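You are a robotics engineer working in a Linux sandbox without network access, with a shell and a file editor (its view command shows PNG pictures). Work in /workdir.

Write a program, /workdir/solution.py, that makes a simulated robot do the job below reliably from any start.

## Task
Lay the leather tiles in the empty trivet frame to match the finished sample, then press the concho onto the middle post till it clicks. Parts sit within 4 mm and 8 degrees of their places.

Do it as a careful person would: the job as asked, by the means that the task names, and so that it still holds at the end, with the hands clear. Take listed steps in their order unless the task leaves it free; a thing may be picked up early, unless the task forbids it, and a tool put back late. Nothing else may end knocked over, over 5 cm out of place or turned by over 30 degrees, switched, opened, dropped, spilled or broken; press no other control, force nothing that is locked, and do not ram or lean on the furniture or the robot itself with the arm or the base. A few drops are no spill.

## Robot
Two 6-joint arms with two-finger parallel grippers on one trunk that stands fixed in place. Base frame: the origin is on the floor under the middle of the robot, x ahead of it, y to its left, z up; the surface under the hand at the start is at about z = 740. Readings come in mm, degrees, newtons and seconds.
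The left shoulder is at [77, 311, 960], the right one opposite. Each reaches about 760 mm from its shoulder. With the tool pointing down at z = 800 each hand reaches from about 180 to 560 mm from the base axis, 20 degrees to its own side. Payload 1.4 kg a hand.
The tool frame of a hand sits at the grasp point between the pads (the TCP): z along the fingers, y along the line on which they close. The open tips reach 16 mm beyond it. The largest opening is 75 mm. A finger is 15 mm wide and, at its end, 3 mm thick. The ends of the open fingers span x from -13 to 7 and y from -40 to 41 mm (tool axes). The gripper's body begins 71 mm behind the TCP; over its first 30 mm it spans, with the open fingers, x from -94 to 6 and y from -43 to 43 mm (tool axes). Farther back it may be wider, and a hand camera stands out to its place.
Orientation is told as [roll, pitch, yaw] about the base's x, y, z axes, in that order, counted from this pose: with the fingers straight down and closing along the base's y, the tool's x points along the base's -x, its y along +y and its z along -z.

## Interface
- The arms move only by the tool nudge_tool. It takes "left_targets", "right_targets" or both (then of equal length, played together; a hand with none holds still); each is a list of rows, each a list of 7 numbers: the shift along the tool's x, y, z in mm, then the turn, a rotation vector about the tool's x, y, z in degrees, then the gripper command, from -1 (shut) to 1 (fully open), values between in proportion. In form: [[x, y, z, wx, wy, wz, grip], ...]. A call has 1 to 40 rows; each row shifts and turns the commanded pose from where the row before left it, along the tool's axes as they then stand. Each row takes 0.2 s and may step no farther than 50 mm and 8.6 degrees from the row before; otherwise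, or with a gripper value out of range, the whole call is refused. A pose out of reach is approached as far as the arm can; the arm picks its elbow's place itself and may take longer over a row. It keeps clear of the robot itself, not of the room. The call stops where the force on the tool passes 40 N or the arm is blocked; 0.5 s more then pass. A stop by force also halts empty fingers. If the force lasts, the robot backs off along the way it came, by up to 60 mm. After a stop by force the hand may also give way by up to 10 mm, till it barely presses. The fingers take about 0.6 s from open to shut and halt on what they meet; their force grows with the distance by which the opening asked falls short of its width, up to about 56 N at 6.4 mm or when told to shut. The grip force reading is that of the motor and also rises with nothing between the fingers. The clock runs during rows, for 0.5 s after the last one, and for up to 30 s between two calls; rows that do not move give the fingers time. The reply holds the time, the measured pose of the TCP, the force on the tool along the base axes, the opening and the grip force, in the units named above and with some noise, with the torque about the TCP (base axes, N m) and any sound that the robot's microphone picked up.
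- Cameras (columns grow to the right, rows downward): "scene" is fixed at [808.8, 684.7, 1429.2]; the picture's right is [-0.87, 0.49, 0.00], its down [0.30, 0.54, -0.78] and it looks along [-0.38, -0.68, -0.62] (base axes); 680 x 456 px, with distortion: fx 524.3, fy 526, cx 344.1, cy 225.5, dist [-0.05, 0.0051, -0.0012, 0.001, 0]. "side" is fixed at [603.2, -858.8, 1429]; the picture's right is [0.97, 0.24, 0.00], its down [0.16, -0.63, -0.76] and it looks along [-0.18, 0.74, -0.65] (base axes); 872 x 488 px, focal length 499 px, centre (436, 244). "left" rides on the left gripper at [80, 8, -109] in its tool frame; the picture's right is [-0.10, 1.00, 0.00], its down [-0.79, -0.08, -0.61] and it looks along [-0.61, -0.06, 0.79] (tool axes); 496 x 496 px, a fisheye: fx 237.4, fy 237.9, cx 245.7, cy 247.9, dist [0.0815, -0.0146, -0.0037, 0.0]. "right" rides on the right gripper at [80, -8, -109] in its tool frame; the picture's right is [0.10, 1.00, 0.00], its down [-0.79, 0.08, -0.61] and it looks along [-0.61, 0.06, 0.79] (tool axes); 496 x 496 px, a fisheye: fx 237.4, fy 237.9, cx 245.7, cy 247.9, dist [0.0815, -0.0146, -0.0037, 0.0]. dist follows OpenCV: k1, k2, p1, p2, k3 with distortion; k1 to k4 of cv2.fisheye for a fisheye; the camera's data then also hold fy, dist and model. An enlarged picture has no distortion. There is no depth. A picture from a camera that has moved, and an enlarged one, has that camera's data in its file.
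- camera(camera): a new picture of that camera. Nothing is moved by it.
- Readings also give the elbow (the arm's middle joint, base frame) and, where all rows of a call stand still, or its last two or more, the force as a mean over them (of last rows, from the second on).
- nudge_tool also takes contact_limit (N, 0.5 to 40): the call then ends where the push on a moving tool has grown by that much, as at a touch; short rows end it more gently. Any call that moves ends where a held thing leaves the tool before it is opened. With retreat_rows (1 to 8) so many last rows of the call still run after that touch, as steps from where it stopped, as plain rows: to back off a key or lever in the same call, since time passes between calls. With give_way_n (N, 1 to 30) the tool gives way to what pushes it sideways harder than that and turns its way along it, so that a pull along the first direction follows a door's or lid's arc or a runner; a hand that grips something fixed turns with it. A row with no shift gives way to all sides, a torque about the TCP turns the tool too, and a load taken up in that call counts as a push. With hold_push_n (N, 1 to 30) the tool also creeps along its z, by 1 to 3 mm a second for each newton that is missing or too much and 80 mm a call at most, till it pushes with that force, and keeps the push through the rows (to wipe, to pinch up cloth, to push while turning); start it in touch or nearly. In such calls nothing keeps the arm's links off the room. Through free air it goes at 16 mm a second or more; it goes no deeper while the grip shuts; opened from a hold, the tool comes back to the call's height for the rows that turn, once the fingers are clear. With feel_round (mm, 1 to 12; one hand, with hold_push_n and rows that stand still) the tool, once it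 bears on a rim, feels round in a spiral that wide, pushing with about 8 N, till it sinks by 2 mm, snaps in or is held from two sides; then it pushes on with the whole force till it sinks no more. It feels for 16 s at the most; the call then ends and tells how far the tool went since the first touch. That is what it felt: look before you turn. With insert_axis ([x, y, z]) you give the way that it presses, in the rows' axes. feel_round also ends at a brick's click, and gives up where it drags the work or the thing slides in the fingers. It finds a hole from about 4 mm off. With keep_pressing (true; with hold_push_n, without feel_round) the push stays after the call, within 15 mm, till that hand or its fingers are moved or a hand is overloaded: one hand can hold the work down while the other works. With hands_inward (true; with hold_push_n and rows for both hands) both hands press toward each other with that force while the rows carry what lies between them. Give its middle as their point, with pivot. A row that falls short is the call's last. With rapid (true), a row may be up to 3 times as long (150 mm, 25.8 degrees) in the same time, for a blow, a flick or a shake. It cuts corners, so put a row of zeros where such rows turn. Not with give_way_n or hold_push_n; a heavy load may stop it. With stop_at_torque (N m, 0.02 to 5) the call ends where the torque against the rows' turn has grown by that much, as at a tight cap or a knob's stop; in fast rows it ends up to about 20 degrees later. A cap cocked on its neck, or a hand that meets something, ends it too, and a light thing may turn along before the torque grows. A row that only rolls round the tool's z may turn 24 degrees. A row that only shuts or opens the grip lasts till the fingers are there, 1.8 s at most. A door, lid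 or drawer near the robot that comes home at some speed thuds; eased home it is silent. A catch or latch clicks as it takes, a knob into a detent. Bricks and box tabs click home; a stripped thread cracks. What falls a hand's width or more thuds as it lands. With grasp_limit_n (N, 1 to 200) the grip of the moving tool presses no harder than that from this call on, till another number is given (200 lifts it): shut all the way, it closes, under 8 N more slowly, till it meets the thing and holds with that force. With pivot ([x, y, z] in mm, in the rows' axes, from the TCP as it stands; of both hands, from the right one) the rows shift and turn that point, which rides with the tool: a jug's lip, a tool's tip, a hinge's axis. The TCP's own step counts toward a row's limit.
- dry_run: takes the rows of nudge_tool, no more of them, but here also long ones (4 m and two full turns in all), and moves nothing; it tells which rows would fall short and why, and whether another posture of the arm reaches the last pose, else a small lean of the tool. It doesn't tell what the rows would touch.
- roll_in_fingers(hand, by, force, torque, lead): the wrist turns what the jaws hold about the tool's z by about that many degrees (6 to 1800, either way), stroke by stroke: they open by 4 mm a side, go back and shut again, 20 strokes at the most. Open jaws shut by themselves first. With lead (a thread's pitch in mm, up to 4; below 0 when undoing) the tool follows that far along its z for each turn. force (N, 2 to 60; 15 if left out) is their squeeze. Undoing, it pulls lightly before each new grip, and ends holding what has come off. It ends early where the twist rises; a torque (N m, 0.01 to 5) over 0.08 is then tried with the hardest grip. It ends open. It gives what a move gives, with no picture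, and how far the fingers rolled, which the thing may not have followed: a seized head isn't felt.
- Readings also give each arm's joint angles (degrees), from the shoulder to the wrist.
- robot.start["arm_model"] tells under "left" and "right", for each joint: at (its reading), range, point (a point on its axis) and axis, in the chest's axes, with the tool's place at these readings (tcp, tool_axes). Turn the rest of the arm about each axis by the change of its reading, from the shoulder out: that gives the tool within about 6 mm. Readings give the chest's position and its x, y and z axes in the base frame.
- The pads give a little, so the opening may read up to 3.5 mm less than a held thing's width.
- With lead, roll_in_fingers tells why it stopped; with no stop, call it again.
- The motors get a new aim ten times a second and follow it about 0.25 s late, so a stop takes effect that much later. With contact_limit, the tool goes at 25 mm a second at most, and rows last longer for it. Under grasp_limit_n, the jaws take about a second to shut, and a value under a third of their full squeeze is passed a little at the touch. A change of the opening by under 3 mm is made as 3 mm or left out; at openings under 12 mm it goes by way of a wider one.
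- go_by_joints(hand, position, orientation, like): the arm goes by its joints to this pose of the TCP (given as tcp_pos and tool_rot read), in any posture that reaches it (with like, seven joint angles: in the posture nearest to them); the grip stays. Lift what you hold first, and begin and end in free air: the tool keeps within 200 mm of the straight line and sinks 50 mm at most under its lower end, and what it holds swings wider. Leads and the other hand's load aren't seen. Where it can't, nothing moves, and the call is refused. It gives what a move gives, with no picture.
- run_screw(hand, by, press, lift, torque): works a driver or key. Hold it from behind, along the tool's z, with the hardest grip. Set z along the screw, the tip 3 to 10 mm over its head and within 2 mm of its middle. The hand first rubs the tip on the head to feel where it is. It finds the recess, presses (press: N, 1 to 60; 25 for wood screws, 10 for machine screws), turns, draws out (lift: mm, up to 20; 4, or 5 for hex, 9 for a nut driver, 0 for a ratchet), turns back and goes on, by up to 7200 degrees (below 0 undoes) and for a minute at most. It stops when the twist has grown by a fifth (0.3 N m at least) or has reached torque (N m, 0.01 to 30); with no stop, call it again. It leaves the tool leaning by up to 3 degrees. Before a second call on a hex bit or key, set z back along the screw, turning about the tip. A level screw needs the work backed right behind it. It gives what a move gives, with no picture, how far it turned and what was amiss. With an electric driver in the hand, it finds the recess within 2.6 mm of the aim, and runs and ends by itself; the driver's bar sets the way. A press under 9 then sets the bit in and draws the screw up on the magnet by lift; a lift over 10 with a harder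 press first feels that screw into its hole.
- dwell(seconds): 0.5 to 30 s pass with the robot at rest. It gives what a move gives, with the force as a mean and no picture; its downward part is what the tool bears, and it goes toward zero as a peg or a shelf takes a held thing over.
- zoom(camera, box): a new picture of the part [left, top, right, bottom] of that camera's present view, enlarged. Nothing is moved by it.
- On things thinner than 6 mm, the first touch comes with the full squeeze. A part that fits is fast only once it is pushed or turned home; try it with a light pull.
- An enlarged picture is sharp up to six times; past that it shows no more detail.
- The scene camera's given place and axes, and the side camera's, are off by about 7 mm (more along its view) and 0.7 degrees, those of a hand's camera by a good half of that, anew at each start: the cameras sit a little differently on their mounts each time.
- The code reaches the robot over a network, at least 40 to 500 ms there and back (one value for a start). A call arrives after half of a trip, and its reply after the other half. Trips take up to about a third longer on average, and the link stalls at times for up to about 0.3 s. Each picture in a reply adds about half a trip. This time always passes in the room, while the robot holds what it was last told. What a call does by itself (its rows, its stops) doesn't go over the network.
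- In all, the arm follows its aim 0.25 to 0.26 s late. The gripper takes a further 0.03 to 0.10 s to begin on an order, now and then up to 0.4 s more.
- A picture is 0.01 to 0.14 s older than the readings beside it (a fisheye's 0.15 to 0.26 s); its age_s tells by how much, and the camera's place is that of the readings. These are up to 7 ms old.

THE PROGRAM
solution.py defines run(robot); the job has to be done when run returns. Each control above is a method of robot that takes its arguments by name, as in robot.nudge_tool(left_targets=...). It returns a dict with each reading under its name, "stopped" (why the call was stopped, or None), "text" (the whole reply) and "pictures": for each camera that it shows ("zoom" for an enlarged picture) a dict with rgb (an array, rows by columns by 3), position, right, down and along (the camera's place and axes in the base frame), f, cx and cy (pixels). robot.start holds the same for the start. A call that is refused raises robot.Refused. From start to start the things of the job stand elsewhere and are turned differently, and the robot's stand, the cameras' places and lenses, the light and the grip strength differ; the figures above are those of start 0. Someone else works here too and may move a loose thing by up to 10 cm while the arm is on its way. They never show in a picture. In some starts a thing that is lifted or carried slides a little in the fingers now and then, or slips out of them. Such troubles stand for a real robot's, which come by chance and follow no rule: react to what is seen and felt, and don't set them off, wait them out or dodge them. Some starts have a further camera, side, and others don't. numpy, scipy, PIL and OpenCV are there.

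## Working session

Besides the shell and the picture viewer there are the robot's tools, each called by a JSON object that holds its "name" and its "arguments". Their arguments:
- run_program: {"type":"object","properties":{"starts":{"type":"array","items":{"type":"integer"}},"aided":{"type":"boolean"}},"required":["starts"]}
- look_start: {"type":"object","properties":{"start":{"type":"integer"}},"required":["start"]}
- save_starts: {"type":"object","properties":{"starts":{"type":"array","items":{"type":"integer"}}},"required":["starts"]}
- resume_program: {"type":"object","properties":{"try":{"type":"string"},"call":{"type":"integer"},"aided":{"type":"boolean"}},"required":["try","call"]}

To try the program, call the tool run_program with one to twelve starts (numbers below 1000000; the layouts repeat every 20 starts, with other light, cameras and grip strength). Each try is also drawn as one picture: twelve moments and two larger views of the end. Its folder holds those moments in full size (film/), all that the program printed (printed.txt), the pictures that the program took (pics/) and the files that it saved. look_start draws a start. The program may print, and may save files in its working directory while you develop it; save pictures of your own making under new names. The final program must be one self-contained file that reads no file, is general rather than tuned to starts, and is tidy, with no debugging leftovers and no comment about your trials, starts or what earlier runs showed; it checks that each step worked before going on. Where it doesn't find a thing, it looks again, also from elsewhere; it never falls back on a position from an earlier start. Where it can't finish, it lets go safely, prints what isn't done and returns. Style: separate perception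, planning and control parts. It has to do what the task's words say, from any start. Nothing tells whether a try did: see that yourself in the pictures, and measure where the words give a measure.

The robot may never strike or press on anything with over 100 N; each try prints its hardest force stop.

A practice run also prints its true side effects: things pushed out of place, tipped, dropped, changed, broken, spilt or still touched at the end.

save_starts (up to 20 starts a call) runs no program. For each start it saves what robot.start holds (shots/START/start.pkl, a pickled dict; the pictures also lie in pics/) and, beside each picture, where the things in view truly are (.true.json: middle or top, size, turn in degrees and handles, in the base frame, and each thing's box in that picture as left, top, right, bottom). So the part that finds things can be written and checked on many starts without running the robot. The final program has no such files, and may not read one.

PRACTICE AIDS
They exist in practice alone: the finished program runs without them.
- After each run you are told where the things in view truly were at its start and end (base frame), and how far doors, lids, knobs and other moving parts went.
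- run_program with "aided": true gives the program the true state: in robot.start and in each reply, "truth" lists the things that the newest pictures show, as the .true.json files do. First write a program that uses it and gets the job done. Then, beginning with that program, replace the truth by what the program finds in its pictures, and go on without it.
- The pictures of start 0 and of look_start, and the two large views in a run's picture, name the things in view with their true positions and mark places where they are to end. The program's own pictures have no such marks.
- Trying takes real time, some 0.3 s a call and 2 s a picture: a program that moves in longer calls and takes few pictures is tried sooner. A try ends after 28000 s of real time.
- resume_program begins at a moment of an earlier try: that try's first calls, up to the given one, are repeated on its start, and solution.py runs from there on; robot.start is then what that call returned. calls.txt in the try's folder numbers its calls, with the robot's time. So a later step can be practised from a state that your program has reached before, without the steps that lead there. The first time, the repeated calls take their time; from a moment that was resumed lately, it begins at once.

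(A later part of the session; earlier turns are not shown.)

```bash
cd /workdir && cat src/30_perception.py
```

```text
# ======================================================================================
# Perception
# ======================================================================================

class Picture:
    """A camera picture with the pose that its camera is believed to have had."""

    def __init__(self, data, camera_pose, joints=None):
        self.rgb = np.ascontiguousarray(data['rgb'], np.uint8)
        self.pose, self.joints = camera_pose, joints
        self.focal = np.array([data['f'], data.get('fy', data['f'])])
        self.centre = np.array([data['cx'], data['cy']]) - 0.5
        self.fisheye = data['dist'] if data.get('model') == 'fisheye' else None

    def grey(self):
        return self.rgb.astype(np.float32) @ np.float32([0.35, 0.5, 0.15])

    def pixels(self, points):
        """Where points, given in the camera's axes, show."""
        side, depth = points[..., :2], points[..., 2]
        if self.fisheye is None:
            scale = 1 / np.maximum(depth, 1e-3)
        else:
            radius = np.hypot(side[..., 0], side[..., 1]) + 1e-9
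            angle = np.arctan2(radius, depth)
            scale = angle * np.polyval([*self.fisheye[::-1], 1], angle ** 2) / radius
        return self.centre + self.focal * side * scale[..., None]

    def rays(self, pixels):
        """The lines of sight, in the camera's axes, of pixels of an enlarged picture."""
        return at_height((pixels - self.centre) / self.focal, 1.0)

    def inside(self, pixels, border=2):
        size = np.array(self.rgb.shape[1::-1])
        return ((pixels >= border) & (pixels <= size - 1 - border)).all(-1)

    def sample(self, pixels, image=None):
        pixels = np.clip(pixels, -10, 10000).astype(np.float32)
        return cv2.remap(self.rgb if image is None else image, pixels[..., 0], pixels[..., 1],
                         cv2.INTER_CUBIC, borderMode=cv2.BORDER_REPLICATE)

    def top_view(self, plane, low, high, step, image=None):
        """The picture redrawn on a patch of a pose's xy plane (rows: x), and what of it is seen."""
        local = (inverse(self.pose) @ plane).astype(np.float32)
        xs, ys = (np.arange(a, b, step, dtype=np.float32) for a, b in zip(low, high))
        points = xs[:, None, None] * local[:3, 0] + ys[None, :, None] * local[:3, 1] + local[:3, 3]
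        pixels = self.pixels(points)
        return self.sample(pixels, image), self.inside(pixels)

    def footprint(self, plane, reach):
        """The bounds of what an enlarged picture shows of a plane within reach of its origin."""
        corners = (square(0.5) + 0.5) * self.rgb.shape[1::-1]
        points, _ = meet(inverse(plane) @ self.pose, self.rays(corners))
        return np.maximum(points[:, :2].min(0), -reach), np.minimum(points[:, :2].max(0), reach)


def meet(camera, rays, height=0.0):
    """Where the rays of a camera meet a level plane, and their slopes (run per unit of rise)."""
    directions = rays @ camera[:3, :3].T
    slopes = directions / np.minimum(directions[:, 2:], -0.05)
    return camera[:3, 3] + slopes * np.reshape(height - camera[2, 3], (-1, 1)), slopes


def line_gradients(points, slopes, normals):
    """How the distances of met points from lines change as the thing with the lines moves."""
    lever = np.column_stack([normals, -(normals * slopes[:, :2]).sum(1)])
    return -np.hstack([lever, np.cross(points, lever) * np.pi / 180])


@dataclass
class Stitches:
    """Lines of sight to stitches (camera axes), their thread (+1 light, -1 dark), their ground."""
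    rays: np.ndarray
    thread: np.ndarray
    ground: np.ndarray

    def __getitem__(self, which):
        return Stitches(self.rays[which], self.thread[which], self.ground[which])

    def __len__(self):
        return len(self.thread)


def find_stitches(picture, plane, reach):
    """Finds small light and dark dashes near a plane, within reach of its origin."""
    step = 0.25
    low, high = picture.footprint(plane, reach)
    if (high - low).min() < 10:
        return Stitches(np.zeros((0, 3)), np.zeros(0), np.zeros((0, 3)))
    view, seen = picture.top_view(plane, low, high, step, np.log(picture.grey() + 15) * 85 - 228)
    view = cv2.GaussianBlur(view, (0, 0), 1.2)
    ground = cv2.medianBlur(np.clip(view, 0, 255).astype(np.uint8), 17).astype(np.float32)
    relief = view - cv2.GaussianBlur(ground, (0, 0), 1.5)
    seen = cv2.erode(seen.astype(np.uint8), np.ones((17, 17)), borderValue=0) > 0
    ring = np.rint(7 * WAYS).astype(int)
    patch = np.array(list(itertools.product(range(-5, 6), repeat=2)))
    patch = patch[np.hypot(*patch.T) < 5.6]
    spots, threads = [], []
    for thread in (1, -1):
        signal = relief * thread
        smooth = cv2.GaussianBlur(signal, (0, 0), 1.3)
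        peaks = np.argwhere((smooth >= cv2.dilate(smooth, np.ones((9, 9)))) & (smooth > 4) & seen)
        drop = (thread * (view[tuple(peaks.T)] - view[tuple((peaks[:, None] + ring).T)])).min(0)
        clear = drop > np.maximum(0.3 * signal[tuple(peaks.T)], 4)
        peaks, drop = peaks[clear], drop[clear]
        if len(peaks):
            strongest = [drop[near].max() for near in cKDTree(peaks).query_ball_point(peaks, 32)]
            peaks = peaks[drop > 0.35 * np.array(strongest)]
        weights = signal[tuple((peaks[:, None] + patch).T)].T
        weights = np.maximum(weights - 0.5 * signal[tuple(peaks.T)][:, None], 0)
        spots.append(peaks + weights @ patch / weights.sum(1)[:, None])
        threads.append(np.full(len(peaks), thread))
    rays = carry(inverse(picture.pose) @ plane, at_height(low + step * np.vstack(spots)))
    grounds = np.zeros((0, 3))
    if len(rays):
        beside = rays[:, None] + at_height(ring * step) @ plane[:3, :3].T @ picture.pose[:3, :3]
        grounds = np.median(picture.sample(picture.pixels(beside)), axis=1)
    return Stitches(rays / np.linalg.norm(rays, axis=1)[:, None], np.concatenate(threads), grounds)


def seam_offsets(shape, camera, rays):
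    """For a camera in a tile's axes: the rays' offsets from the seam, gradients, corner distances."""
    points, slopes = meet(camera, rays)
    offsets = shape.beyond(points, shape.seam)
    ranked = np.sort(offsets, axis=1)
    gradients = line_gradients(points, slopes, shape.normals[offsets.argmax(1)])
    return ranked[:, -1], gradients, -ranked[:, -2]


def fit_tile(shape, guess, camera, stitches, scales=(2, 1, 0.5, 0.25, 0.12, 0.08, 0.08)):
    """Fits a tile's seam to stitches in all six degrees of freedom. Returns it and its stitches."""
    rays = stitches.rays
    place = guess
    for scale in scales:
        offsets, gradients, corner = seam_offsets(shape, inverse(place) @ camera, rays)
        weights = (stitches.thread == shape.thread) / (1 + (offsets / scale) ** 2) ** 2
        weights = weights * np.where(corner > 1.5, 1, 0.3 * (scale > 0.3))
        damping = np.diag([0.01, 0.01, 0.03, 0.01, 0.01, 0.002]) * scale ** 2
        weighted = gradients.T * weights
        place = place @ motion(-np.linalg.solve(weighted @ gradients + damping, weighted @ offsets))
    local = inverse(place) @ camera
    offsets, _, corner = seam_offsets(shape, local, rays)
    own = (np.abs(offsets) < np.where(corner > 1.5, 0.22, 0.6)) & (stitches.thread == shape.thread)
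    sides = shape.beyond(meet(local, rays[own])[0], shape.seam).argmax(1)
    counts = np.bincount(sides, minlength=len(shape.normals))
    quality = own.sum() / shape.stitches if counts.min() >= 2 and local[2, 3] > 20 else 0.0
    colour = colour_of(shape, stitches.ground[own]) if quality else ''
    return Part(shape, place, colour, quality), own


def colour_of(shape, grounds):
    if shape is not DIAMOND:
        return ''
    red, green, blue = np.median(grounds, axis=0)
    return 'red' if red > 0.6 * green + 0.4 * blue + 0.08 * red else 'teal'


def first_guesses(shape, points):
    """Places and turns of a shape, in the plane, that suit a loop of points best."""
    yaws = np.arange(0, shape.symmetry, 7.5)
    sides = np.degrees(np.arctan2(shape.normals[:, 1], shape.normals[:, 0]))
    guesses = []
    for yaw in yaws:
        normals = headings(sides + yaw)
        reach = points @ normals.T
        extent = np.sort(reach, axis=0)[-3]
        *centre, radius = np.linalg.lstsq(at_height(normals, 1.0), extent, rcond=None)[0]
        misfit = np.abs((reach - normals @ centre).max(1) - radius)
        guesses.append((np.minimum(misfit, 2.5).mean() + 0.2 * abs(radius - shape.seam),
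                        centre, yaw, radius / shape.seam))
    return sorted(guesses, key=lambda guess: guess[0])[:2]


def find_tiles(stitches, camera, height):
    """Finds all tiles whose stitches are seen, lying roughly level at about this height."""
    points, _ = meet(camera, stitches.rays, height)
    tiles, free = [], np.ones(len(points), bool)
    for link, thread in itertools.product((5.2, 9.0), (1, -1)):
        chosen = np.flatnonzero(free & (stitches.thread == thread))
        if len(chosen) < 15:
            continue
        tree = cKDTree(points[chosen])
        _, labels = connected_components(tree.sparse_distance_matrix(tree, link), directed=False)
        for label in np.flatnonzero(np.bincount(labels) >= 15):
            loop = points[chosen[labels == label], :2]
            if np.ptp(loop, axis=0).max() > 95:
                continue
            near = np.flatnonzero(free & (np.hypot(*(points[:, :2] - loop.mean(0)).T) < 50))
            fits = []
            for shape in (shape for shape in SHAPES if shape.thread == thread):
                for misfit, centre, yaw, size in first_guesses(shape, loop):
                    if misfit < 2.2 and 0.7 < size < 1.4:
                        spot = camera[:3, 3] + ([*centre, height] - camera[:3, 3]) / size
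                        scales = (2, 2, 1.5, 1, 1, 0.5, 0.5, 0.25, 0.15, 0.1, 0.1)
                        fits.append(fit_tile(shape, upright(*spot, yaw), camera, stitches[near],
                                             scales))
            fits = [fit for fit in fits if fit[0].quality > 0.6 and tilt_of(fit[0].pose) < 42]
            if fits:
                tile, own = max(fits, key=lambda fit: fit[0].quality - tilt_of(fit[0].pose) / 300)
                tiles.append(tile)
                free[near[own]] = False
    return tiles


def match_tile(picture, shape, guess):
    """Measures a tile that is close to a guessed pose; its quality is 0 if it isn't there."""
    stitches = find_stitches(picture, guess, 55)
    fits = [fit_tile(shape, guess, picture.pose, stitches)[0]]
    if fits[0].quality < 0.6:
        fits += find_tiles(stitches, picture.pose, guess[2, 3])
    fits = [fit.placed(fit.pose_near(guess)) for fit in fits
            if fit.shape is shape and np.linalg.norm((fit.pose - guess)[:3, 3]) < 12]
    return max(fits, key=lambda fit: fit.quality, default=Part(shape, guess))


def hidden_by(tile, camera, rays):
    """Which of a camera's rays pass through a tile, or close by it."""
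    local = inverse(tile.pose) @ camera
    gaps = [tile.shape.beyond(meet(local, rays, depth)[0], tile.shape.edge).max(1)
            for depth in np.linspace(0, -tile.shape.thickness, 4)]
    return np.min(gaps, axis=0) < 2.5


def read_sample(stitches, camera, raised):
    """Finds the pattern that some raised tiles belong to. Returns its pose and its tiles' colours."""
    slots = pattern()
    for tile, slot in itertools.product(raised, (slots[0], slots[1], slots[8], slots[12])):
        for place in tile.symmetries() if tile.shape is slot.shape else ():
            centre = place @ inverse(slot.pose)
            centre = centre @ upright(0, 0, 0, -90 * round(yaw_of(centre) / 90))
            fits = [fit_tile(other.shape, centre @ other.pose, camera, stitches)[0] for other in slots]
            found = [fit.quality > 0.45 and apart(fit.pose, centre @ other.pose) < 8
                     for fit, other in zip(fits, slots)]
            if all(found[:8]) and sum(found[8:]) >= 5:
                return centre, [fit.colour for fit in fits]
    return None


def spot_frame(picture):
    """Looks for a dark square rim with pale wood on both sides. Returns a score and its pose."""
    step, reach = 2.0, 380.0
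    ahead = picture.pose[:3, 3] + 150 * picture.pose[:3, 2]
    best = (-np.inf, None)
    for yaw in np.arange(-45, 45, 3.0):
        plane = upright(*ahead[:2], LOOSE_TOP + FRAME_RISE + RIM_TOP, yaw)
        view, seen = picture.top_view(plane, [-reach] * 2, [reach] * 2, step, picture.grey())
        view = np.where(seen & (view > 8), np.log(np.maximum(view, 0) + 15), 0).astype(np.float32)
        sides = []
        for axis, sign in itertools.product((0, 1), (1, -1)):
            bands = cv2.blur(view, (64, 3) if axis == 0 else (3, 64))
            inner, rim, outer = (np.roll(bands, -sign * round(radius / step), axis)
                                 for radius in (66, 84, 106))
            sides.append(np.minimum(inner, outer) - np.where(rim > 2.5, rim, 10))
        score = np.sort(sides, axis=0)[:2].mean(0)
        row, column = np.unravel_index(score.argmax(), score.shape)
        if score.max() > best[0]:
            best = (score.max(), plane @ shift(row * step - reach, column * step - reach, -RIM_TOP))
    return best


def rim_lines(camera):
    """The rim's edges that stand against pale wood from here: normal, radius, height, rounding."""
    lines = []
    for normal in SQUARE.normals:
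        out = camera[:2, 3] @ normal
        if out < RIM_OUTER - 3:
            lines.append((*normal, RIM_OUTER - RIM_ROUNDING, RIM_TOP - RIM_ROUNDING, RIM_ROUNDING))
        elif out > RIM_OUTER + 15:
            lines.append((*normal, RIM_OUTER, RIM_FOOT, 0))
        if out > RIM_INNER + 3:
            lines.append((*-normal, -RIM_INNER - RIM_ROUNDING, RIM_TOP - RIM_ROUNDING, RIM_ROUNDING))
        elif out < RIM_INNER - 15:
            lines.append((*-normal, -RIM_INNER, -TILE_THICKNESS, 0))
    return np.array(lines)


def trace_rim(picture, camera, reach, covers):
    """Finds points of the rim's edges near where they are due. Returns their lines and rays."""
    lines = rim_lines(camera)
    along = np.tile(np.arange(-70, 71, 2.0), len(lines))
    lines = np.repeat(lines, len(along) // len(lines), axis=0)
    normals = at_height(lines[:, :2])
    tangents = np.cross([0, 0, 1], normals)
    due = at_height(normals * (lines[:, 2] + lines[:, 4])[:, None] + tangents * along[:, None],
                    lines[:, 3] + 0.5 * lines[:, 4])
    step = 0.2
    across = np.arange(-reach - 0.6, reach + 0.61, step)
    points = due[:, None] + normals[:, None] * across[:, None]
    grey = cv2.GaussianBlur(picture.grey(), (0, 0), 0.7)
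    pixels = [picture.pixels(carry(inverse(camera), points + side * tangents[:, None]))
              for side in (-0.6, 0, 0.6)]
    profile = np.mean([picture.sample(strip, grey) for strip in pixels], axis=0)
    rise = profile[:, 4:] - profile[:, :-4]
    index, peak = np.arange(len(due)), rise[:, 1:-1].argmax(1) + 1
    before, top, after = (rise[index, peak + k] for k in (-1, 0, 1))
    offset = across[peak + 2] + step * (after - before) / np.maximum(4 * top - 2 * (before + after), 1e-6)
    rays = carry(inverse(camera), due + normals * offset[:, None])
    good = (top >= np.maximum(before, after)) & (top > 3 + 0.05 * profile[index, peak + 2])
    good &= picture.inside(pixels[1]).all(1)
    for tile in covers:
        good &= ~hidden_by(tile, camera, rays)
    return lines[good], rays[good]


def rim_offsets(camera, lines, rays):
    points, slopes = meet(camera, rays, lines[:, 3])
    run = (slopes[:, :2] * lines[:, :2]).sum(1)
    offsets = (points[:, :2] * lines[:, :2]).sum(1) - lines[:, 2] - lines[:, 4] * np.hypot(1, run)
    return offsets, line_gradients(points, slopes, lines[:, :2]), np.hypot(1, run)


@dataclass
class FrameFit:
    """The frame's pose, the laid tiles' poses in it, and how many points bear each side out."""
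    pose: np.ndarray
    places: list
    sides: np.ndarray
    stitches: int


def fit_frame(picture, guess, stitches, laid, others, doubt=3.0):
    """Fits the frame, and the tiles that lie flat in it, to a picture; other tiles may cover it."""
    frame, places = guess, [tile.pose for tile in laid]
    due = levelled(guess, LOOSE_TOP + FRAME_RISE)
    trust = np.concatenate([np.array([doubt, doubt, 1.5, 0.4, 0.4, doubt / 3]) ** -2.0,
                            np.full(3 * len(laid), 2.0)])
    for tile in others:
        stitches = stitches[~hidden_by(tile, picture.pose, stitches.rays)]
    for reach in (2 * doubt, 4, 2, 1.2):
        scale = reach / 4
        covers = laid + [tile.placed(inverse(frame) @ tile.pose) for tile in others]
        lines, rays = trace_rim(picture, inverse(frame) @ picture.pose, reach, covers)
        for _ in range(3):
            camera = inverse(frame) @ picture.pose
            system = np.diag(trust)
            pull = trust * np.concatenate([between(due, frame)] + [
                between(tile.pose, place)[[0, 1, 5]] for tile, place in zip(laid, places)])
            offsets, gradients, stretch = rim_offsets(camera, lines, rays)
            weights = np.where(lines[:, 4] > 0, 1, 0.3) / (1 + (offsets / stretch / scale) ** 2) ** 2
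            weights = weights / stretch ** 2
            system[:6, :6] += (gradients.T * weights) @ gradients
            pull[:6] += (gradients.T * weights) @ offsets
            fitting = lines[np.abs(offsets) < 0.4 * stretch]
            sewn = 0
            for index, (tile, place) in enumerate(zip(laid, places)):
                offsets, gradients = laid_offsets(tile.placed(place), camera, stitches)
                weights = 1 / scale ** 2 / (1 + (offsets / scale) ** 2) ** 2
                columns = np.r_[0:6, 6 + 3 * index:9 + 3 * index]
                system[np.ix_(columns, columns)] += (gradients.T * weights) @ gradients
                pull[columns] += (gradients.T * weights) @ offsets
                sewn += np.sum(np.abs(offsets) < 0.2)
            step = -np.linalg.solve(system, pull)
            frame = frame @ motion(step[:6])
            places = [place @ upright(x, y, 0, yaw)
                      for place, (x, y, yaw) in zip(places, step[6:].reshape(-1, 3))]
    sides = ((fitting[:, :2] * fitting[:, 2:3]) @ SQUARE.normals.T > 1).sum(0)
    return FrameFit(frame, places, sides, sewn)


def laid_offsets(tile, camera, stitches):
    """The offsets of a laid tile's stitches, and their gradients for the frame and for the tile."""
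    points, slopes = meet(camera, stitches.rays)
    beyond = tile.shape.beyond(carry(inverse(tile.pose), points), tile.shape.seam)
    ranked = np.sort(beyond, axis=1)
    own = (np.abs(ranked[:, -1]) < 3) & (ranked[:, -2] < -1.5) & (stitches.thread == tile.shape.thread)
    normals = tile.shape.normals[beyond[own].argmax(1)] @ tile.pose[:2, :2].T
    offsets, gradients, _ = seam_offsets(tile.shape, inverse(tile.pose) @ camera, stitches.rays[own])
    return offsets, np.hstack([line_gradients(points[own], slopes[own], normals),
                               gradients[:, [0, 1, 5]]])


def spot_concho(picture, plane, reach):
    """Looks for a grey disc amid wood or leather. Returns a score and its pose."""
    step = 1.0
    low, high = picture.footprint(plane, reach)
    if (high - low).min() < 40:
        return 0.0, plane
    view, seen = picture.top_view(plane, low, high, step)
    red, green, blue = cv2.split(np.log(cv2.blur(view, (3, 3)).astype(np.float32) + 8))
    colourfulness = np.where(seen, np.hypot(blue - red + 0.1, 1.5 * (green - red + 0.04)), np.nan)
    inside, outside = (np.sort([np.roll(colourfulness, offset, (0, 1))
                                for offset in np.rint(WAYS * radius / step).astype(int)], axis=0)
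                       for radius in (7, 17))
    score = np.where(np.isnan(outside[-1]), 0, np.nan_to_num(outside[2] - inside[-4]))
    spot = low + step * np.array(np.unravel_index(score.argmax(), score.shape))
    return score.max(), plane @ shift(*spot)


def fit_concho(picture, guess, doubt):
    """Fits the rings of the concho's border to a picture. Returns the concho."""
    image = cv2.GaussianBlur(np.log(picture.rgb.astype(np.float32) + 15), (0, 0), 1.0)
    spokes = np.tile(headings(np.arange(0, 360, 6)), (len(CONCHO_RINGS), 1))
    radii, heights = np.repeat(CONCHO_RINGS, len(spokes) // len(CONCHO_RINGS), axis=0).T

    def contrast(place, width, offsets=np.zeros((1, 3)), widening=0.0):
        rings = [at_height(spokes * (radii + widening + side)[:, None], heights) + offsets[:, None]
                 for side in (-width, width)]
        inner, outer = (picture.sample(picture.pixels(carry(inverse(picture.pose) @ place, ring)), image)
                        for ring in rings)
        return np.sqrt(np.linalg.norm(outer - inner, axis=-1))

    steps = np.arange(-doubt, doubt + 0.1, 0.35)
    offsets = at_height(list(itertools.product(steps, steps)))
    place = guess @ shift(*offsets[contrast(guess, 0.3, offsets).mean(1).argmax()])
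    sight = (inverse(place) @ picture.pose)[:3, 3]
    ways = np.diag([0.3, 0.3, 0, 2, 2, 0])[:5]
    ways[2, :3] = 2 * sight / np.linalg.norm(sight)
    for width in (0.4, 0.25, 0.15):
        best = minimize(lambda step: -contrast(place @ motion(step @ ways), width).mean(), np.zeros(5),
                        method='Nelder-Mead', options={'initial_simplex': np.eye(6, 5, -1),
                                                       'xatol': 0.03, 'fatol': 1e-4})
        place = place @ motion(best.x @ ways)
    quality = np.mean(contrast(place, 0.15) > 1.15 * contrast(place, 0.15, widening=0.6))
    return Part(CONCHO, place, quality=quality)


def find_fingertip(pictures, inward):
    """The line of sight to a finger's foremost inner corner; inward is +1 if it faces right.

    The pictures show the same dark finger before different grounds.
    """
    red = np.max([picture.rgb[:, ::inward, 0] for picture in pictures], axis=0)
    red = cv2.GaussianBlur(red.astype(np.float32), (0, 0), 1.0)
    dark, light = np.median(red[-60:, 140:220]), np.median(red[:130])
    labels = cv2.connectedComponents((red < 0.6 * dark + 0.4 * light).astype(np.uint8))[1]
    finger = labels == labels[-30, 180]
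    top = finger.any(1).argmax()
    if light < 1.6 * dark or not 40 < top < len(red) - 120:
        return None
    rows, columns = top + np.arange(18, 60), []
    for row in rows:
        edge = np.flatnonzero(finger[row])[-1]
        run = red[row, edge - 5:edge + 7]
        if len(run) < 12 or run[-1] < 1.4 * run[0]:
            return None
        columns.append(edge + 6.5 - np.sum((run - run[0]) / (run[-1] - run[0])))
    line = np.polyfit(rows, columns, 1)
    if np.std(columns - np.polyval(line, rows)) > 0.4 or not 40 < finger[top + 30].sum() < 62:
        return None
    column = np.polyval(line, top)
    corner = [column if inward > 0 else red.shape[1] - 1 - column, top]
    return pictures[0].rays(np.array([corner]))[0]


def mount_from_fingertips(given, rays):
    """The camera's pose on the hand that puts both open fingertips where they were seen."""
    tips = np.array([[TIP_HALF_WIDTH, side * FULL_OPENING / 2, TIP] for side in (-1, 1)])

    def misfit(change):
        points = carry(inverse(given @ motion(change)), tips)
        offsets = (points - rays * points[:, 2:])[:, :2]
        return np.concatenate([offsets.ravel() / 0.1, change[:3] / 5, change[3:] / 0.4])

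    return given @ motion(least_squares(misfit, np.zeros(6)).x)
```

```bash
cd /workdir && cat src/40_planning.py
```

```text
# ======================================================================================
# Planning
# ======================================================================================

HOVER = 25.0                # a pose is looked at and approached from this far above it
PINCH = 4.1                 # the fingertips take a part this far below its top
SPARE_OPENING = 14.0        # the fingers come down this much wider than what they take
RELEASE_OPENING = 6.0       # and let go by opening this much
ENTRY_GAP = 2.6             # a tile comes down this far from its neighbours, then slides home
PITCHES = (-38, -30, -22, -15, 0, 10, 20, 30, 38, 45)
LEAST_SLACK, EASY_SLACK = 2.5, 7.0
VIEW_DISTANCE = 290.0
ROBOT = [(pose(turn([0, 90, 0]), (167, 0, 830)), square(1) * [34, 500], 0),     # its plate
         (shift(60, 300), 48 * WAYS, 1000), (shift(60, -300), 48 * WAYS, 1000)]  # the arms' feet
CROSSING = 230.0            # no hand goes farther than this onto the other one's side


def is_near(part, place, distance, angle):
    miss = between(place.pose, part.pose_near(place.pose))
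    return part.is_like(place) and np.hypot(*miss[:2]) < distance and abs(miss[5]) < angle


@dataclass(eq=False)
class Frame:
    pose: np.ndarray


class Bench:
    """What is known of the things on the table."""

    def __init__(self):
        self.loose = []         # tiles that are still to be laid, in the base frame
        self.slots = pattern()
        self.laid = {}          # for each filled slot its tile, in the frame's axes
        self.frame = self.sample = None
        self.concho = None      # where it lies, in the base frame
        self.seat = Part(CONCHO, shift(z=CONCHO_SEAT))
        self.spots = []         # places on the board that a tile was taken from
        self.leeway = 0.0       # how much of the safe distance from the robot is given up

    def open_slots(self):
        return [slot for slot in self.slots if slot not in self.laid]

    def is_on_sample(self, place):
        return (self.sample is not None
                and np.abs((inverse(self.sample) @ place)[:2, 3]).max() < FIELD + 10)

    def is_on_frame(self, place, margin=0.0):
        return (self.frame is not None
                and np.abs((inverse(self.frame.pose) @ place)[:2, 3]).max() < RIM_OUTER + margin)

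    def is_laid(self, tile):
        """Whether a tile, given in the base frame, is one of those known to lie in the frame."""
        return any(laid.is_like(tile) and apart(self.frame.pose @ laid.pose, tile.pose) < 9
                   and tile.pose[2, 3] < self.frame.pose[2, 3] + 7 for laid in self.laid.values())

    def slot_of(self, tile):
        """The slot that a tile, given in the frame's axes, lies flat in, if any."""
        if abs(tile.pose[2, 3]) > 2.0 or tilt_of(tile.pose) > 3.5:
            return None
        return next((slot for slot in self.slots if is_near(tile, slot, 7.0, 10.0)), None)

    def lacking(self):
        """Whether some open slots have no known tile."""
        slots = self.open_slots()
        return any(sum(map(slot.is_like, self.loose)) < sum(map(slot.is_like, slots))
                   for slot in slots)

    def obstacles(self, without=None, margin=0.0):
        blocks = [(shift(-self.leeway) @ place, outline, top) for place, outline, top in ROBOT]
        tiles = [tile for tile in self.loose if tile is not without]
        if self.frame is not None:
            tiles += [tile.placed(self.frame.pose @ tile.pose) for tile in self.laid.values()]
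            bar = square(1) * [(RIM_OUTER - RIM_INNER) / 2, RIM_OUTER]
            middle = shift((RIM_OUTER + RIM_INNER) / 2)
            blocks += [(self.frame.pose @ upright(0, 0, 0, yaw) @ middle, bar, RIM_TOP)
                       for yaw in range(0, 360, 90)]
            blocks.append((self.frame.pose, POST_RADIUS * WAYS, POST_TOP))
        if self.sample is not None:
            blocks += [(self.sample, square(SAMPLE_HALF_WIDTH), 0), (self.sample, 15 * WAYS, 15)]
        if self.concho not in (None, without):
            blocks.append((self.concho.pose, (CONCHO_RADIUS + 4) * WAYS, 4))
        return Obstacles(blocks + [(tile.pose, tile.shape.border, 0) for tile in tiles], margin)


class Obstacles:
    """Convex prisms, each given by a pose, an outline and the height of its top."""

    def __init__(self, blocks, margin):
        self.planes = np.array([
            np.vstack([np.column_stack([at_height(WAYS), -(WAYS @ outline.T).max(1) - margin]),
                       [0, 0, 1, -top]]) @ inverse(place) for place, outline, top in blocks])

    def gap(self, points):
        return (self.planes[..., :3] @ points.T + self.planes[..., 3:]).max(1).min()


KEEP_OUT = Obstacles(ROBOT, 0)      # the robot lets no pose, as it is read, come in here


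@functools.lru_cache(maxsize=None)
def hand_points(opening):
    """Points of the fingers, the gripper's body and the camera, in the tool's axes."""
    fingers = [(x, side * (opening / 2 + thickness), TIP - height)
               for height in (0, 3, 7, 12, 20, 40, 80) for side in (-1, 1)
               for thickness in (0, 3 + height / 4)
               for x in np.linspace(-min(7.5 + height / 3, 13), 7.5, 3)]
    body = itertools.product((-94, -50, 6), (-43, 0, 43), (-71, -85))
    camera = [*itertools.product((70, 100), (-25, 0, 25), [-95]), (112, -20, -102), (112, 20, -102)]
    return np.array([*fingers, *body, *camera], float)


def underside(tile):
    return carry(tile.pose, at_height(np.vstack([tile.shape.border, [0, 0]]), -tile.shape.thickness))


@dataclass(eq=False)
class Grip:
    """The tool's pose in the axes of what it takes, the width that it takes, and its risk."""
    pose: np.ndarray
    width: float
    cost: float


@functools.lru_cache(maxsize=None)
def grips_for(shape, awkward=False):
    """Pinches across a part's middle; the tool leans about the closing line to reach farther.

    For an awkward place there are also shallow pinches, askew ones and ones beside the middle.
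    """
    closings = {DIAMOND: (67.5, 112.5), TRIANGLE: (0, 180)}.get(shape, (90,))
    asides, styles = (0,), [(PINCH, 0)]
    if awkward:
        asides = {DIAMOND: (0, -7, 7), SQUARE: (0, -12, 12)}.get(shape, asides)
        styles += [(3.0, 0), (2.0, 0)] + [(PINCH + 1, -7), (PINCH + 1, 7)] * (shape is not CONCHO)
    grips = []
    for closing, pitch, aside, (pinch, roll) in itertools.product(closings, PITCHES, asides, styles):
        line, across = headings([closing, closing + 90])
        extent = shape.border @ line
        middle = line * (extent.max() + extent.min()) / 2 + aside * across
        depth = pinch - 3 * abs(np.sin(np.radians(pitch)))
        tips = pose(leaning(closing - 90, pitch) @ turn([roll, 0, 0]), (*middle, -depth))
        risk = (pitch / 8) ** 2 + abs(aside) + 12 * abs(PINCH - pinch) + 2 * abs(roll)
        grips.append(Grip(tips @ shift(z=-TIP), round(np.ptp(extent), 1), risk))
    return grips


def strain(arm, tool, opening):
    """Grows as a pose of the tool, or the hovering pose above it, nears the arm's limits."""
    joints = arm.joints_for(tool)
    slack = min(arm.ideal.slack(joints), arm.slack(shift(z=HOVER) @ tool))
    if slack < LEAST_SLACK or -tool[1, 3] * np.sign(arm.ideal.base[1]) > CROSSING:
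        return np.inf
    if KEEP_OUT.gap(carry(arm.ideal.forward(joints), hand_points(opening))) < 4:
        return np.inf
    return 40 / slack + 8 * max(EASY_SLACK - slack, 0)


def sight_lines(arm, tool, points):
    """Points on the way from the camera to some points."""
    camera = (tool @ arm.mount)[:3, 3]
    return np.vstack(np.linspace(points, camera, 12)[2:-1])


def grasp_cost(arm, tool, opening, points, obstacles):
    """The cost of a grasp: it has to be in reach and clear, with some points in the camera's view."""
    cost = strain(arm, tool, opening)
    if cost == np.inf or obstacles.gap(sight_lines(arm, tool, points)) < -9:
        return np.inf
    hand = carry(tool, hand_points(opening))
    gap = obstacles.gap(np.vstack([hand, hand + [0, 0, HOVER]]))
    return cost + 20 / gap if gap > 1 else np.inf


def pick_cost(arm, tile, grip, obstacles):
    """The cost of taking a tile with a grip, and which of its alike poses to take it by."""
    corners = carry(tile.pose, at_height(tile.shape.loop))
    return min(((grasp_cost(arm, place @ grip.pose, grip.width + SPARE_OPENING, corners, obstacles),
                 place) for place in tile.symmetries()), key=lambda option: option[0])


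def put_cost(arm, target, hold, opening, obstacles):
    """The cost of bringing a held tile to a target, and which of its alike poses to aim at."""
    options = [(np.inf, target.pose)]
    for place in target.symmetries():
        tool = place @ inverse(hold)
        cost = strain(arm, tool, opening + RELEASE_OPENING)
        if cost < np.inf and obstacles.gap(carry(shift(z=8) @ tool, hand_points(opening))) > 0:
            touching = obstacles.gap(carry(tool, hand_points(opening + RELEASE_OPENING))) < 2
            options.append((cost + 4 * touching, place))
    return min(options, key=lambda option: option[0])


@dataclass
class Move:
    """A part to take, by which arm and grip, and the slot or the spot on the board to put it in."""
    cost: float
    arm: TrueArm = None
    part: Part = None
    place: np.ndarray = None
    grip: Grip = None
    slot: Part = None
    spot: Part = None


def cheapest(moves):
    return min(moves, key=lambda move: move.cost, default=Move(np.inf))


class Planner:
    """Chooses the next move for the bench as it stands, shunning grips that have failed."""

    def __init__(self, arms, bench, failures):
        self.arms, self.bench, self.failures = arms, bench, failures
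        self.obstacles = functools.lru_cache(maxsize=None)(bench.obstacles)
        self.picks = functools.lru_cache(maxsize=None)(self.picks)
        self.slot_cost = functools.lru_cache(maxsize=None)(self.slot_cost)

    def picks(self, part, origin):
        """The ways to take a part that is, or was before, the origin, the best first."""
        moves = []
        for awkward in (self.bench.is_on_frame(part.pose, 30), True):
            for arm, grip in itertools.product(self.arms, grips_for(part.shape, awkward)):
                cost, place = pick_cost(arm, part, grip, self.obstacles(origin))
                cost += grip.cost + 6 * self.failures[arm, grip]
                if cost < np.inf:
                    moves.append(Move(cost, arm, part, place, grip))
            if awkward or part is not origin or cheapest(moves).cost < 40:
                break
        return sorted(moves, key=lambda move: move.cost)

    def slot_cost(self, arm, slot, grip, without):
        target = slot.placed(self.bench.frame.pose @ slot.pose)
        return put_cost(arm, target, inverse(grip.pose), grip.width, self.obstacles(without))[0]

    def direct(self, part, slot, origin=None):
        origin = origin or part
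        without = origin if self.bench.is_on_frame(origin.pose, 30) else None
        return cheapest(
            replace(move, slot=slot, cost=move.cost + self.slot_cost(move.arm, slot, move.grip, without))
            for move in self.picks(part, origin)[:24])

    def free_spots(self, part, origin=None):
        """The part laid on the board in all ways that keep it well clear of other things."""
        spots = [part.placed(upright(*spot[:2, 3], BOARD + part.shape.thickness, yaw))
                 for spot in self.bench.spots for yaw in range(0, part.shape.symmetry, 30)]
        return [spot for spot in spots if self.obstacles(origin).gap(underside(spot)) > 12]

    def relay(self, part, slot):
        """The move to a spot on the board from which a part can go on to its slot."""
        moves = []
        for spot in self.free_spots(part, part) if self.picks(part, part) else ():
            onward = min(self.direct(spot, slot, part).cost, 200 + abs(spot.pose[1, 3]))
            for move in self.picks(part, part)[:8]:
                cost, _ = put_cost(move.arm, spot, inverse(move.grip.pose), move.grip.width,
                                   self.obstacles(part))
                moves.append(replace(move, spot=spot, cost=move.cost + cost + onward))
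        return cheapest(moves)

    def spot_for(self, arm, held, width):
        """The best spot on the board to get rid of a held part, or None."""
        spots = self.free_spots(held)
        costs = [put_cost(arm, spot, held.pose, width, self.obstacles(None))[0]
                 + apart(spot.pose, self.bench.frame.pose) / 30 for spot in spots]
        return spots[np.argmin(costs)] if min(costs, default=np.inf) < np.inf else None

    def tile_move(self):
        """Strays on the frame go first, then the star, round it, and then the tiles about it."""
        tiles, slots = self.bench.loose, self.bench.open_slots()
        strays = [self.bench.is_on_frame(tile.pose, 20) for tile in tiles]
        moves = [[self.direct(tile, slot) if tile.is_like(slot) else None for slot in slots]
                 for tile in tiles]
        costs = np.full((len(tiles), len(slots)), 1e4)
        for row, column in np.ndindex(costs.shape):
            if moves[row][column]:
                way = apart(tiles[row].pose, self.bench.frame.pose @ slots[column].pose)
                costs[row, column] = min(moves[row][column].cost, 500) + strays[row] * way / 4
        pairs = [(not strays[row], slots[column].shape is not DIAMOND,
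                  moves[row][column].cost == np.inf, column, row)
                 for row, column in zip(*linear_sum_assignment(costs)) if moves[row][column]]
        star_open = any(slot.shape is DIAMOND for slot in slots)
        for _, outer, indirect, column, row in sorted(pairs):
            if outer and star_open and not strays[row]:
                break
            aside = indirect or outer and star_open
            move = self.relay(tiles[row], slots[column]) if aside else moves[row][column]
            if move.cost < np.inf:
                return move
        return Move(np.inf)

    def concho_move(self):
        move = self.direct(self.bench.concho, self.bench.seat)
        return move if move.cost < np.inf else self.relay(self.bench.concho, self.bench.seat)


def entry_for(target, neighbours):
    """The pose nearest to a target at which a tile passes its neighbours and the post freely."""
    steps = np.arange(-12, 12.1, 0.25)
    offsets = np.array(list(itertools.product(steps, steps)))
    own = (carry(target.pose, at_height(target.shape.border))[:, :2] @ WAYS.T).max(0)
    outlines = [POST_RADIUS * WAYS] + [carry(tile.pose, at_height(tile.shape.border))[:, :2]
                                       for tile in neighbours]
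    gaps = np.min([((outline @ WAYS.T).min(0) - own - offsets @ WAYS.T).max(1)
                   for outline in outlines], axis=0)
    cost = np.hypot(*offsets.T) + 10 * np.maximum(ENTRY_GAP - gaps, 0)
    return shift(*offsets[cost.argmin()]) @ target.pose


def release_height(tool, opening, obstacles):
    """How far above a pose the tool has to stay so that its opening fingers touch nothing."""
    points = np.vstack([hand_points(opening), hand_points(opening + RELEASE_OPENING)])
    for rise in np.arange(0, 9, 0.25):
        if obstacles.gap(carry(shift(z=rise) @ tool, points)) > 0.8:
            break
    return rise


def viewpoint(arm, point, obstacles, distance=VIEW_DISTANCE, swing=0.0):
    """The most upright pose of the tool from which its camera sees a point clear of the fingers."""
    x, y = np.asarray(point[:2]) - arm.ideal.base
    for pitch in (0, 8, 16, 24, 32, 40, 48):
        for side in (0, -40, 40):
            rotation = leaning(np.degrees(np.arctan2(y, x)) + swing + side, pitch)
            sight = arm.mount[:3, 3] + distance * turn([0, -11, 0])[:, 2]
            tool = pose(rotation, point - rotation @ sight)
            if arm.slack(tool) > 6 and obstacles.gap(carry(tool, hand_points(FULL_OPENING))) > 15:
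                return tool
    return None


def line(start, goal, step):
    """Poses on the straight way from one pose to another, at most a step apart."""
    way = between(start, goal)
    count = int(max(np.linalg.norm(way[:3]) / step, np.linalg.norm(way[3:]) / 5)) + 1
    return [start @ motion(way * part) for part in np.arange(1, count + 1) / count]


def arc(arm, start, goal):
    """Poses on the way on which all joints turn evenly."""
    first, last = arm.joints_for(start), arm.joints_for(goal)
    count = int(max(np.abs(last - first).max() / 4, apart(start, goal) / 25)) + 1
    return [arm.tool(joints) for joints in np.linspace(first, last, count + 1)[1:]]


def raised(arm, tool, height):
    """A pose lifted by some height, and drawn toward the arm's base as far as its reach needs."""
    inward = arm.ideal.base - tool[:2, 3]
    for back in range(0, 101, 5):
        lifted = shift(*inward * back / np.linalg.norm(inward), height) @ tool
        if arm.slack(lifted) > LEAST_SLACK:
            return lifted
    return tool


def route(arm, start, goal, points, obstacles):
    """The lowest way from one pose to another on which the points stay well above all things."""
    best = (-np.inf, None)
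    for level in (25, 40, 60, 90, 130, 180):
        ends = [raised(arm, end, max(LOOSE_TOP + level - carry(end, points)[:, 2].min(), 0))
                for end in (start, goal)]
        across = arc(arm, *ends)
        swept = np.vstack([carry(tool, points) for tool in across])
        gap = min(obstacles.gap(swept), swept[:, 2].min() - LOOSE_TOP)
        if gap > best[0]:
            best = (gap, line(start, ends[0], 12) + across + line(ends[1], goal, 10))
        if gap > 14:
            break
    return best[1]
```

```bash
cd /workdir && sed -n 1,380p src/50_control.py
```

```text
# ======================================================================================
# Control
# ======================================================================================

TILE_GRIP, CONCHO_GRIP = 20.0, 200.0     # limits of the squeeze, in newtons
HARDEST_PRESS = 27.0
MOST_ROWS = 40
FAILED_FITS = (ValueError, IndexError, cv2.error)     # what an unexpected picture can raise


class Setback(Exception):
    """A step didn't work out, and has to be planned anew."""


class Hand:
    """Moves one arm to poses of its true tool, and takes pictures with its camera."""

    def __init__(self, robot, side):
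        self.robot, self.side = robot, side
        self.arm = TrueArm(robot.start, side)
        self.lens = Picture(robot.start['pictures'][side], None)
        self.outward = 1 if side == 'left' else -1
        self.opening = FULL_OPENING
        self.lag = np.zeros(6)      # by this much the command has to lead the reading
        self.parked = False
        self.held = None            # the part in the fingers, in the tool's axes
        self.take_in(robot.start)
        self.aim = self.read

    def take_in(self, reply):
        self.reply, self.read = reply, read_pose(reply, self.side)
        self.joints = self.arm.ideal.solve(self.read)
        if self.joints is None:
            self.joints = np.array(reply[self.side + '_joint angles'])[JOINTS]

    @property
    def tool(self):
        return self.arm.tool(self.joints)

    @property
    def width(self):
        return self.reply[self.side + '_gripper_width']

    @property
    def upward_force(self):
        return self.reply[self.side + '_contact_force'][2]

    def aim_for(self, tool):
        joints = self.arm.joints_for(tool)
        if joints is None:
            raise Setback('a pose is out of reach')
        due = self.arm.ideal.forward(joints)
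        return pose(turn(self.lag[3:]) @ due[:3, :3], due[:3, 3] + self.lag[:3])

    def send(self, aims, still, **options):
        """Commands poses as they are read, and then some rows at rest."""
        steps = []
        for start, goal in zip([self.aim, *aims], aims):
            way = between(start, goal)
            if np.linalg.norm(way[:3]) > 48 or np.linalg.norm(way[3:]) > 8.3:
                steps += line(start, goal, 40)
            else:
                steps.append(goal)
        steps += [steps[-1] if steps else self.aim] * still
        grip = 2 * self.opening / FULL_OPENING - 1
        self.parked = False
        for first in range(0, len(steps), MOST_ROWS):
            part = steps[first:first + MOST_ROWS]
            rows = [[*between(a, b).tolist(), grip] for a, b in zip([self.aim, *part], part)]
            self.take_in(self.robot.nudge_tool(**{self.side + '_targets': rows}, **options))
            self.aim = part[-1]
            if self.reply['stopped']:
                self.aim = self.read
                raise Setback(f'the {self.side} hand stopped: {self.reply["stopped"]}')
            if any('out of reach' in key for key in self.reply):
                self.aim = self.read
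                raise Setback(f'the {self.side} hand fell short')

    def follow(self, tools, trust):
        """Goes through poses; trust tells how far the lag that it ends with is to be believed."""
        self.send([self.aim_for(tool) for tool in tools], still=1)
        lag = np.concatenate([(self.aim - self.read)[:3, 3],
                              turn_of(self.aim[:3, :3] @ self.read[:3, :3].T)])
        self.lag += trust * (lag - self.lag)

    def move(self, goal, step=4.0, trust=0.6):
        self.follow(line(self.tool, goal, step), trust)

    def travel(self, goal, obstacles):
        if self.arm.slack(goal) < 0:
            raise Setback('a pose is out of reach')
        points = hand_points(self.opening)
        if self.held is not None:
            points = np.vstack([hand_points(round(self.width)), underside(self.held)])
        self.follow(route(self.arm, self.tool, goal, points, obstacles), 1.0)

    def set_opening(self, opening, rows=2, squeeze=TILE_GRIP):
        self.opening = min(opening, FULL_OPENING)
        self.send([], rows, grasp_limit_n=squeeze)

    def push(self, distance):
        """Shifts the command straight down; on touching, the soft arm turns that into force."""
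        self.send(line(self.aim, shift(z=-distance) @ self.aim, 1.5), still=1)

    def picture(self, reply):
        data, = reply['pictures'].values()
        return Picture(data, self.arm.camera(self.joints), self.joints)

    def look_about(self):
        return self.picture(self.robot.camera(camera=self.side))

    def look_at(self, point, radius):
        """An enlarged picture of what lies within some radius of a point."""
        local = carry(inverse(self.arm.camera(self.joints)), point)
        half = np.clip(self.lens.focal[0] * np.arctan(radius / np.linalg.norm(local)), 41, 150)
        middle = np.clip(self.lens.pixels(local), self.lens.centre - 215 + half,
                         self.lens.centre + 215 - half)
        return self.zoom(middle, half)

    def zoom(self, middle, half):
        box = [round(value) + sign * round(half) for sign in (-1, 1) for value in middle]
        return self.picture(self.robot.zoom(camera=self.side, box=box))

    def look_at_fingertips(self):
        tips = [[0, side * FULL_OPENING / 2, TIP / 2] for side in (-1, 1)]
        return [self.zoom(middle, 41)
                for middle in self.lens.pixels(carry(inverse(self.arm.given_mount), tips))]


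class Pair:
    """Moves both hands about, one at a time."""

    def __init__(self, robot, bench):
        self.hands = [Hand(robot, side) for side in ('left', 'right')]
        self.arms = [hand.arm for hand in self.hands]
        self.bench = bench

    def park(self, hand):
        if not hand.parked:
            hand.travel(pose(leaning(0, 0), (230, 500 * hand.outward, 1000)), self.bench.obstacles())
            hand.parked = True

    def bring(self, hand, goal):
        """Takes one hand to a pose, with the other one out of its way."""
        for other in self.hands:
            if other is not hand:
                self.park(other)
        hand.travel(goal, self.bench.obstacles())

    def view(self, point, hands=None, **options):
        """Brings a hand to where it sees a point. Returns that hand, or None."""
        for hand in hands or sorted(self.hands, key=lambda hand: hand.parked * 60
                                    - hand.outward * point[1]):
            tool = viewpoint(hand.arm, point, self.bench.obstacles(), **options)
            if tool is not None:
                self.bring(hand, tool)
                if hand.opening < FULL_OPENING:
                    hand.set_opening(FULL_OPENING)
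                return hand
        return None


class Scout:
    """Looks for things with the hands' cameras, and keeps the bench up to date."""

    def __init__(self, pair, bench):
        self.pair, self.bench = pair, bench
        self.sightings = []
        self.glints = []        # scores and places of what may be the concho
        self.surveys = 0

    def remember(self, hand, picture, thing, height):
        seen = inverse(picture.pose) @ thing.pose
        self.sightings.append(Sighting(hand.arm, picture.joints, seen, thing, height))

    def recalibrate(self):
        calibrate(self.pair.arms, self.sightings)
        for sighting in self.sightings:
            sighting.thing.pose = sighting.place()

    def find_fingertips(self, hand):
        """Measures where the camera sits on the hand, from the fingertips before several grounds."""
        pictures = []
        for x, y in ((300, 330), (380, 260), (460, 330), (380, 400), (330, 200), (450, 200)):
            self.pair.view((x, y * hand.outward, LOOSE_TOP), [hand])
            pictures.append(hand.look_at_fingertips())
            rays = [find_fingertip(row, inward) for row, inward in zip(zip(*pictures), (1, -1))]
            if len(pictures) > 1 and all(ray is not None for ray in rays):
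                hand.arm.set_tip_mount(mount_from_fingertips(hand.arm.given_mount, np.array(rays)))
                return
        raise Setback(f'the {hand.side} fingertips are not seen')

    # ---- loose tiles ----

    def note_tiles(self, hand, picture, tiles):
        """Enters the tiles of a picture in the list of loose ones. Returns their entries."""
        bench, noted = self.bench, []
        for tile in tiles:
            if bench.is_on_sample(tile.pose) or bench.is_laid(tile):
                continue
            for known in [known for known in bench.loose if known not in noted
                          and known.is_like(tile) and apart(known.pose, tile.pose) < 30]:
                place = tile.pose_near(known.pose)
                if abs(between(known.pose, place)[5]) < 10 and tile not in bench.loose:
                    known.pose, tile = place, known
                else:
                    bench.loose.remove(known)
            if tile not in bench.loose:
                bench.loose.append(tile)
            level = tilt_of(tile.pose) < 5 and not bench.is_on_frame(tile.pose, 30)
            self.remember(hand, picture, tile, LOOSE_TOP if level and tile.quality > 0.75 else None)
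            noted.append(tile)
        return noted

    def look_over(self, point, hands=None):
        """Notes what lies on a patch of the table."""
        hand = self.pair.view(point, hands)
        if hand is not None:
            picture = hand.look_at(point, 125)
            stitches = find_stitches(picture, shift(*point), 160)
            self.note_tiles(hand, picture, find_tiles(stitches, picture.pose, LOOSE_TOP))
            self.glints.append(spot_concho(picture, shift(*point[:2], CONCHO_TOP), 160))

    def survey(self):
        """Looks over the whole table afresh, patch by patch, each time from other places."""
        dx, dy = ((0, 0), (-60, 70), (50, -60))[self.surveys % 3]
        self.surveys += 1
        self.bench.loose = []
        for hand in self.pair.hands:
            for row, y in enumerate((510, 340, 170, 0)):
                for x in (270, 410, 550, 690)[::-1 if row % 2 else 1]:
                    self.look_over(np.array([x + dx, (y + dy) * hand.outward, LOOSE_TOP]), [hand])
                self.recalibrate()

    def search_about(self, place, done):
        """Looks round a place where something was lost, until it has turned up."""
        for dx, dy in ((0, 0), (-80, 80), (80, 80), (80, -80), (-80, -80)):
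            if not done():
                self.look_over(np.array([max(place[0, 3] + dx, 230), place[1, 3] + dy, LOOSE_TOP]))

    def see_again(self, hand, part, place):
        """Looks at a part that the hand is about to take. Returns its pose."""
        bench = self.bench
        if part.shape is CONCHO:
            bench.concho = None
            picture = hand.look_at(place[:3, 3], 50)
            score, spot = spot_concho(picture, place, 45)
            part.pose = self.see_concho(hand, spot if score > 0.1 and apart(spot, place) > 4 else place).pose
            bench.concho = part
            if apart(part.pose, place) > 15:
                raise Setback('the concho has moved')
            return part.pose
        on_frame = bench.is_on_frame(place)
        picture = hand.look_at(place[:3, 3], 100 if on_frame else 75)
        stitches = find_stitches(picture, place, 130 if on_frame else 100)
        tiles = find_tiles(stitches, picture.pose, place[2, 3])
        if not any(tile.is_like(part) and apart(tile.pose, place) < 15 for tile in tiles):
            with contextlib.suppress(Setback):
                tiles.append(self.see_part(hand, picture, part.shape, place))
        if part not in self.note_tiles(hand, picture, tiles) or apart(part.pose, place) > 15:
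            if part in bench.loose and apart(part.pose, place) < 15:
                bench.loose.remove(part)
            raise Setback(f'the {part.shape.name} has moved')
        if on_frame:
            self.see_frame(hand, picture, stitches, [])
        return part.pose_near(place)

    # ---- the frame and the sample ----

    def measure_frame(self, guess, doubts, hands=None):
        """Looks at all of the frame from above. Returns the hand, the picture and its stitches."""
        bench = self.bench
        for swing in (0, 35, -35):
            hand = self.pair.view(guess[:3, 3], hands, swing=swing)
            if hand is None:
                continue
            picture = hand.look_at(guess[:3, 3], 135)
            stitches = find_stitches(picture, guess, RIM_OUTER + 45)
            place = guess
            for doubt in doubts:
                fit = fit_frame(picture, place, stitches, list(bench.laid.values()), bench.loose, doubt)
                place = fit.pose
            if np.sort(fit.sides)[1] > 20 and fit.sides.min() + fit.stitches / 30 > 8:
                bench.frame = bench.frame or Frame(place)
                self.take_frame(hand, picture, fit)
                return hand, picture, stitches
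        return None

    def find_frame(self, hands=None):
        """Spots the frame in a wide picture, and then measures it."""
        for x, y in ((330, 0), (300, 120), (300, -120), (450, 100), (450, -100)):
            hand = self.pair.view((x, y, LOOSE_TOP), hands, distance=320)
            score, guess = spot_frame(hand.look_about()) if hand else (0, None)
            if score > 0.12:
                if self.bench.frame is not None:
                    change = yaw_of(inverse(guess) @ self.bench.frame.pose)
                    guess = guess @ upright(0, 0, 0, 90 * round(change / 90))
                view = self.measure_frame(guess, (7, 3), [hand])
                if view is not None:
                    return view
        raise Setback('the frame is not found')

    def take_frame(self, hand, picture, fit):
        self.bench.frame.pose = fit.pose
        for tile, place in zip(self.bench.laid.values(), fit.places):
            tile.pose = place
        self.remember(hand, picture, self.bench.frame, LOOSE_TOP + FRAME_RISE)

    def see_frame(self, hand, picture, stitches, others):
        """Measures the frame and the laid tiles anew, in a picture that shows a part of them."""
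        bench = self.bench
        others = others + [tile for tile in bench.loose if apart(tile.pose, bench.frame.pose) < 170]
        fit = fit_frame(picture, bench.frame.pose, stitches, list(bench.laid.values()), others)
        if min(fit.sides[::2].max(), fit.sides[1::2].max()) + fit.stitches / 5 < 20:
            raise Setback('the frame is not where it was')
        self.take_frame(hand, picture, fit)

    def inspect_frame(self):
        """Finds out which slots are properly filled, and which tiles lie astray on the frame."""
        bench = self.bench
        view = self.measure_frame(bench.frame.pose, (5, 3))
        if view is None:
            bench.frame = Frame(bench.frame.pose)   # it may have moved: its sightings start anew
        hand, picture, stitches = view or self.find_frame()
        frame = bench.frame.pose
        tiles = [tile for tile in find_tiles(stitches, picture.pose, frame[2, 3])
                 if bench.is_on_frame(tile.pose, 30)]
        for slot in bench.slots:
            due = frame @ bench.laid.get(slot, slot).pose
            fit = fit_tile(slot.shape, due, picture.pose, stitches)[0]
            if fit.quality > 0.5 and not any(is_near(tile, fit, 12, 20) for tile in tiles):
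                tiles.append(fit)
        laid, strays = {}, []
        for tile in tiles:
            local = tile.placed(inverse(frame) @ tile.pose)
            slot = bench.slot_of(local)
            if slot is None:
                strays.append(tile)
            else:
                laid[slot] = local.placed(levelled(local.pose, 0))
        for slot, tile in bench.laid.items():
            over = [stray for stray in strays if apart(stray.pose, frame @ tile.pose) < 70]
            if over and not any(is_near(stray, tile.placed(frame @ tile.pose), 15, 25) for stray in over):
                laid.setdefault(slot, tile)
        bench.laid = laid
        bench.loose = [tile for tile in bench.loose if not bench.is_on_frame(tile.pose, 10)]
        self.note_tiles(hand, picture, strays)

    def find_sample(self):
        """Reads the star's colours from the sample, which stands raised and slanted."""
        bench = self.bench
        raised_tiles = sorted((tile for tile in bench.loose if tilt_of(tile.pose) > 7),
                              key=lambda tile: -tile.pose[2, 3])
        for tile in raised_tiles[:6]:
            group = [other for other in raised_tiles if apart(other.pose, tile.pose) < 160]
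            point = np.mean([other.pose[:3, 3] for other in group], axis=0)
            hand = self.pair.view(point, distance=260)
            if hand is None:
                continue
            picture = hand.look_at(point, 120)
            stitches = find_stitches(picture, pose(tile.pose[:3, :3], point), 150)
            seen = find_tiles(stitches, picture.pose, point[2])
            sample = read_sample(stitches, picture.pose, seen + group)
            if sample is not None:
                bench.sample, colours = sample
                for slot, colour in zip(bench.slots, colours):
                    slot.colour = colour
                bench.loose = [tile for tile in bench.loose if not bench.is_on_sample(tile.pose)]
                return
        raise Setback('the sample is not found')

    # ---- the concho ----

    def see_concho(self, hand, guess):
        """Measures the concho near where it is thought to be."""
        concho = fit_concho(hand.look_at(guess[:3, 3], 30), guess, 5)
        if concho.quality < 0.62:
            raise Setback('the concho is not where it was')
        return concho
```

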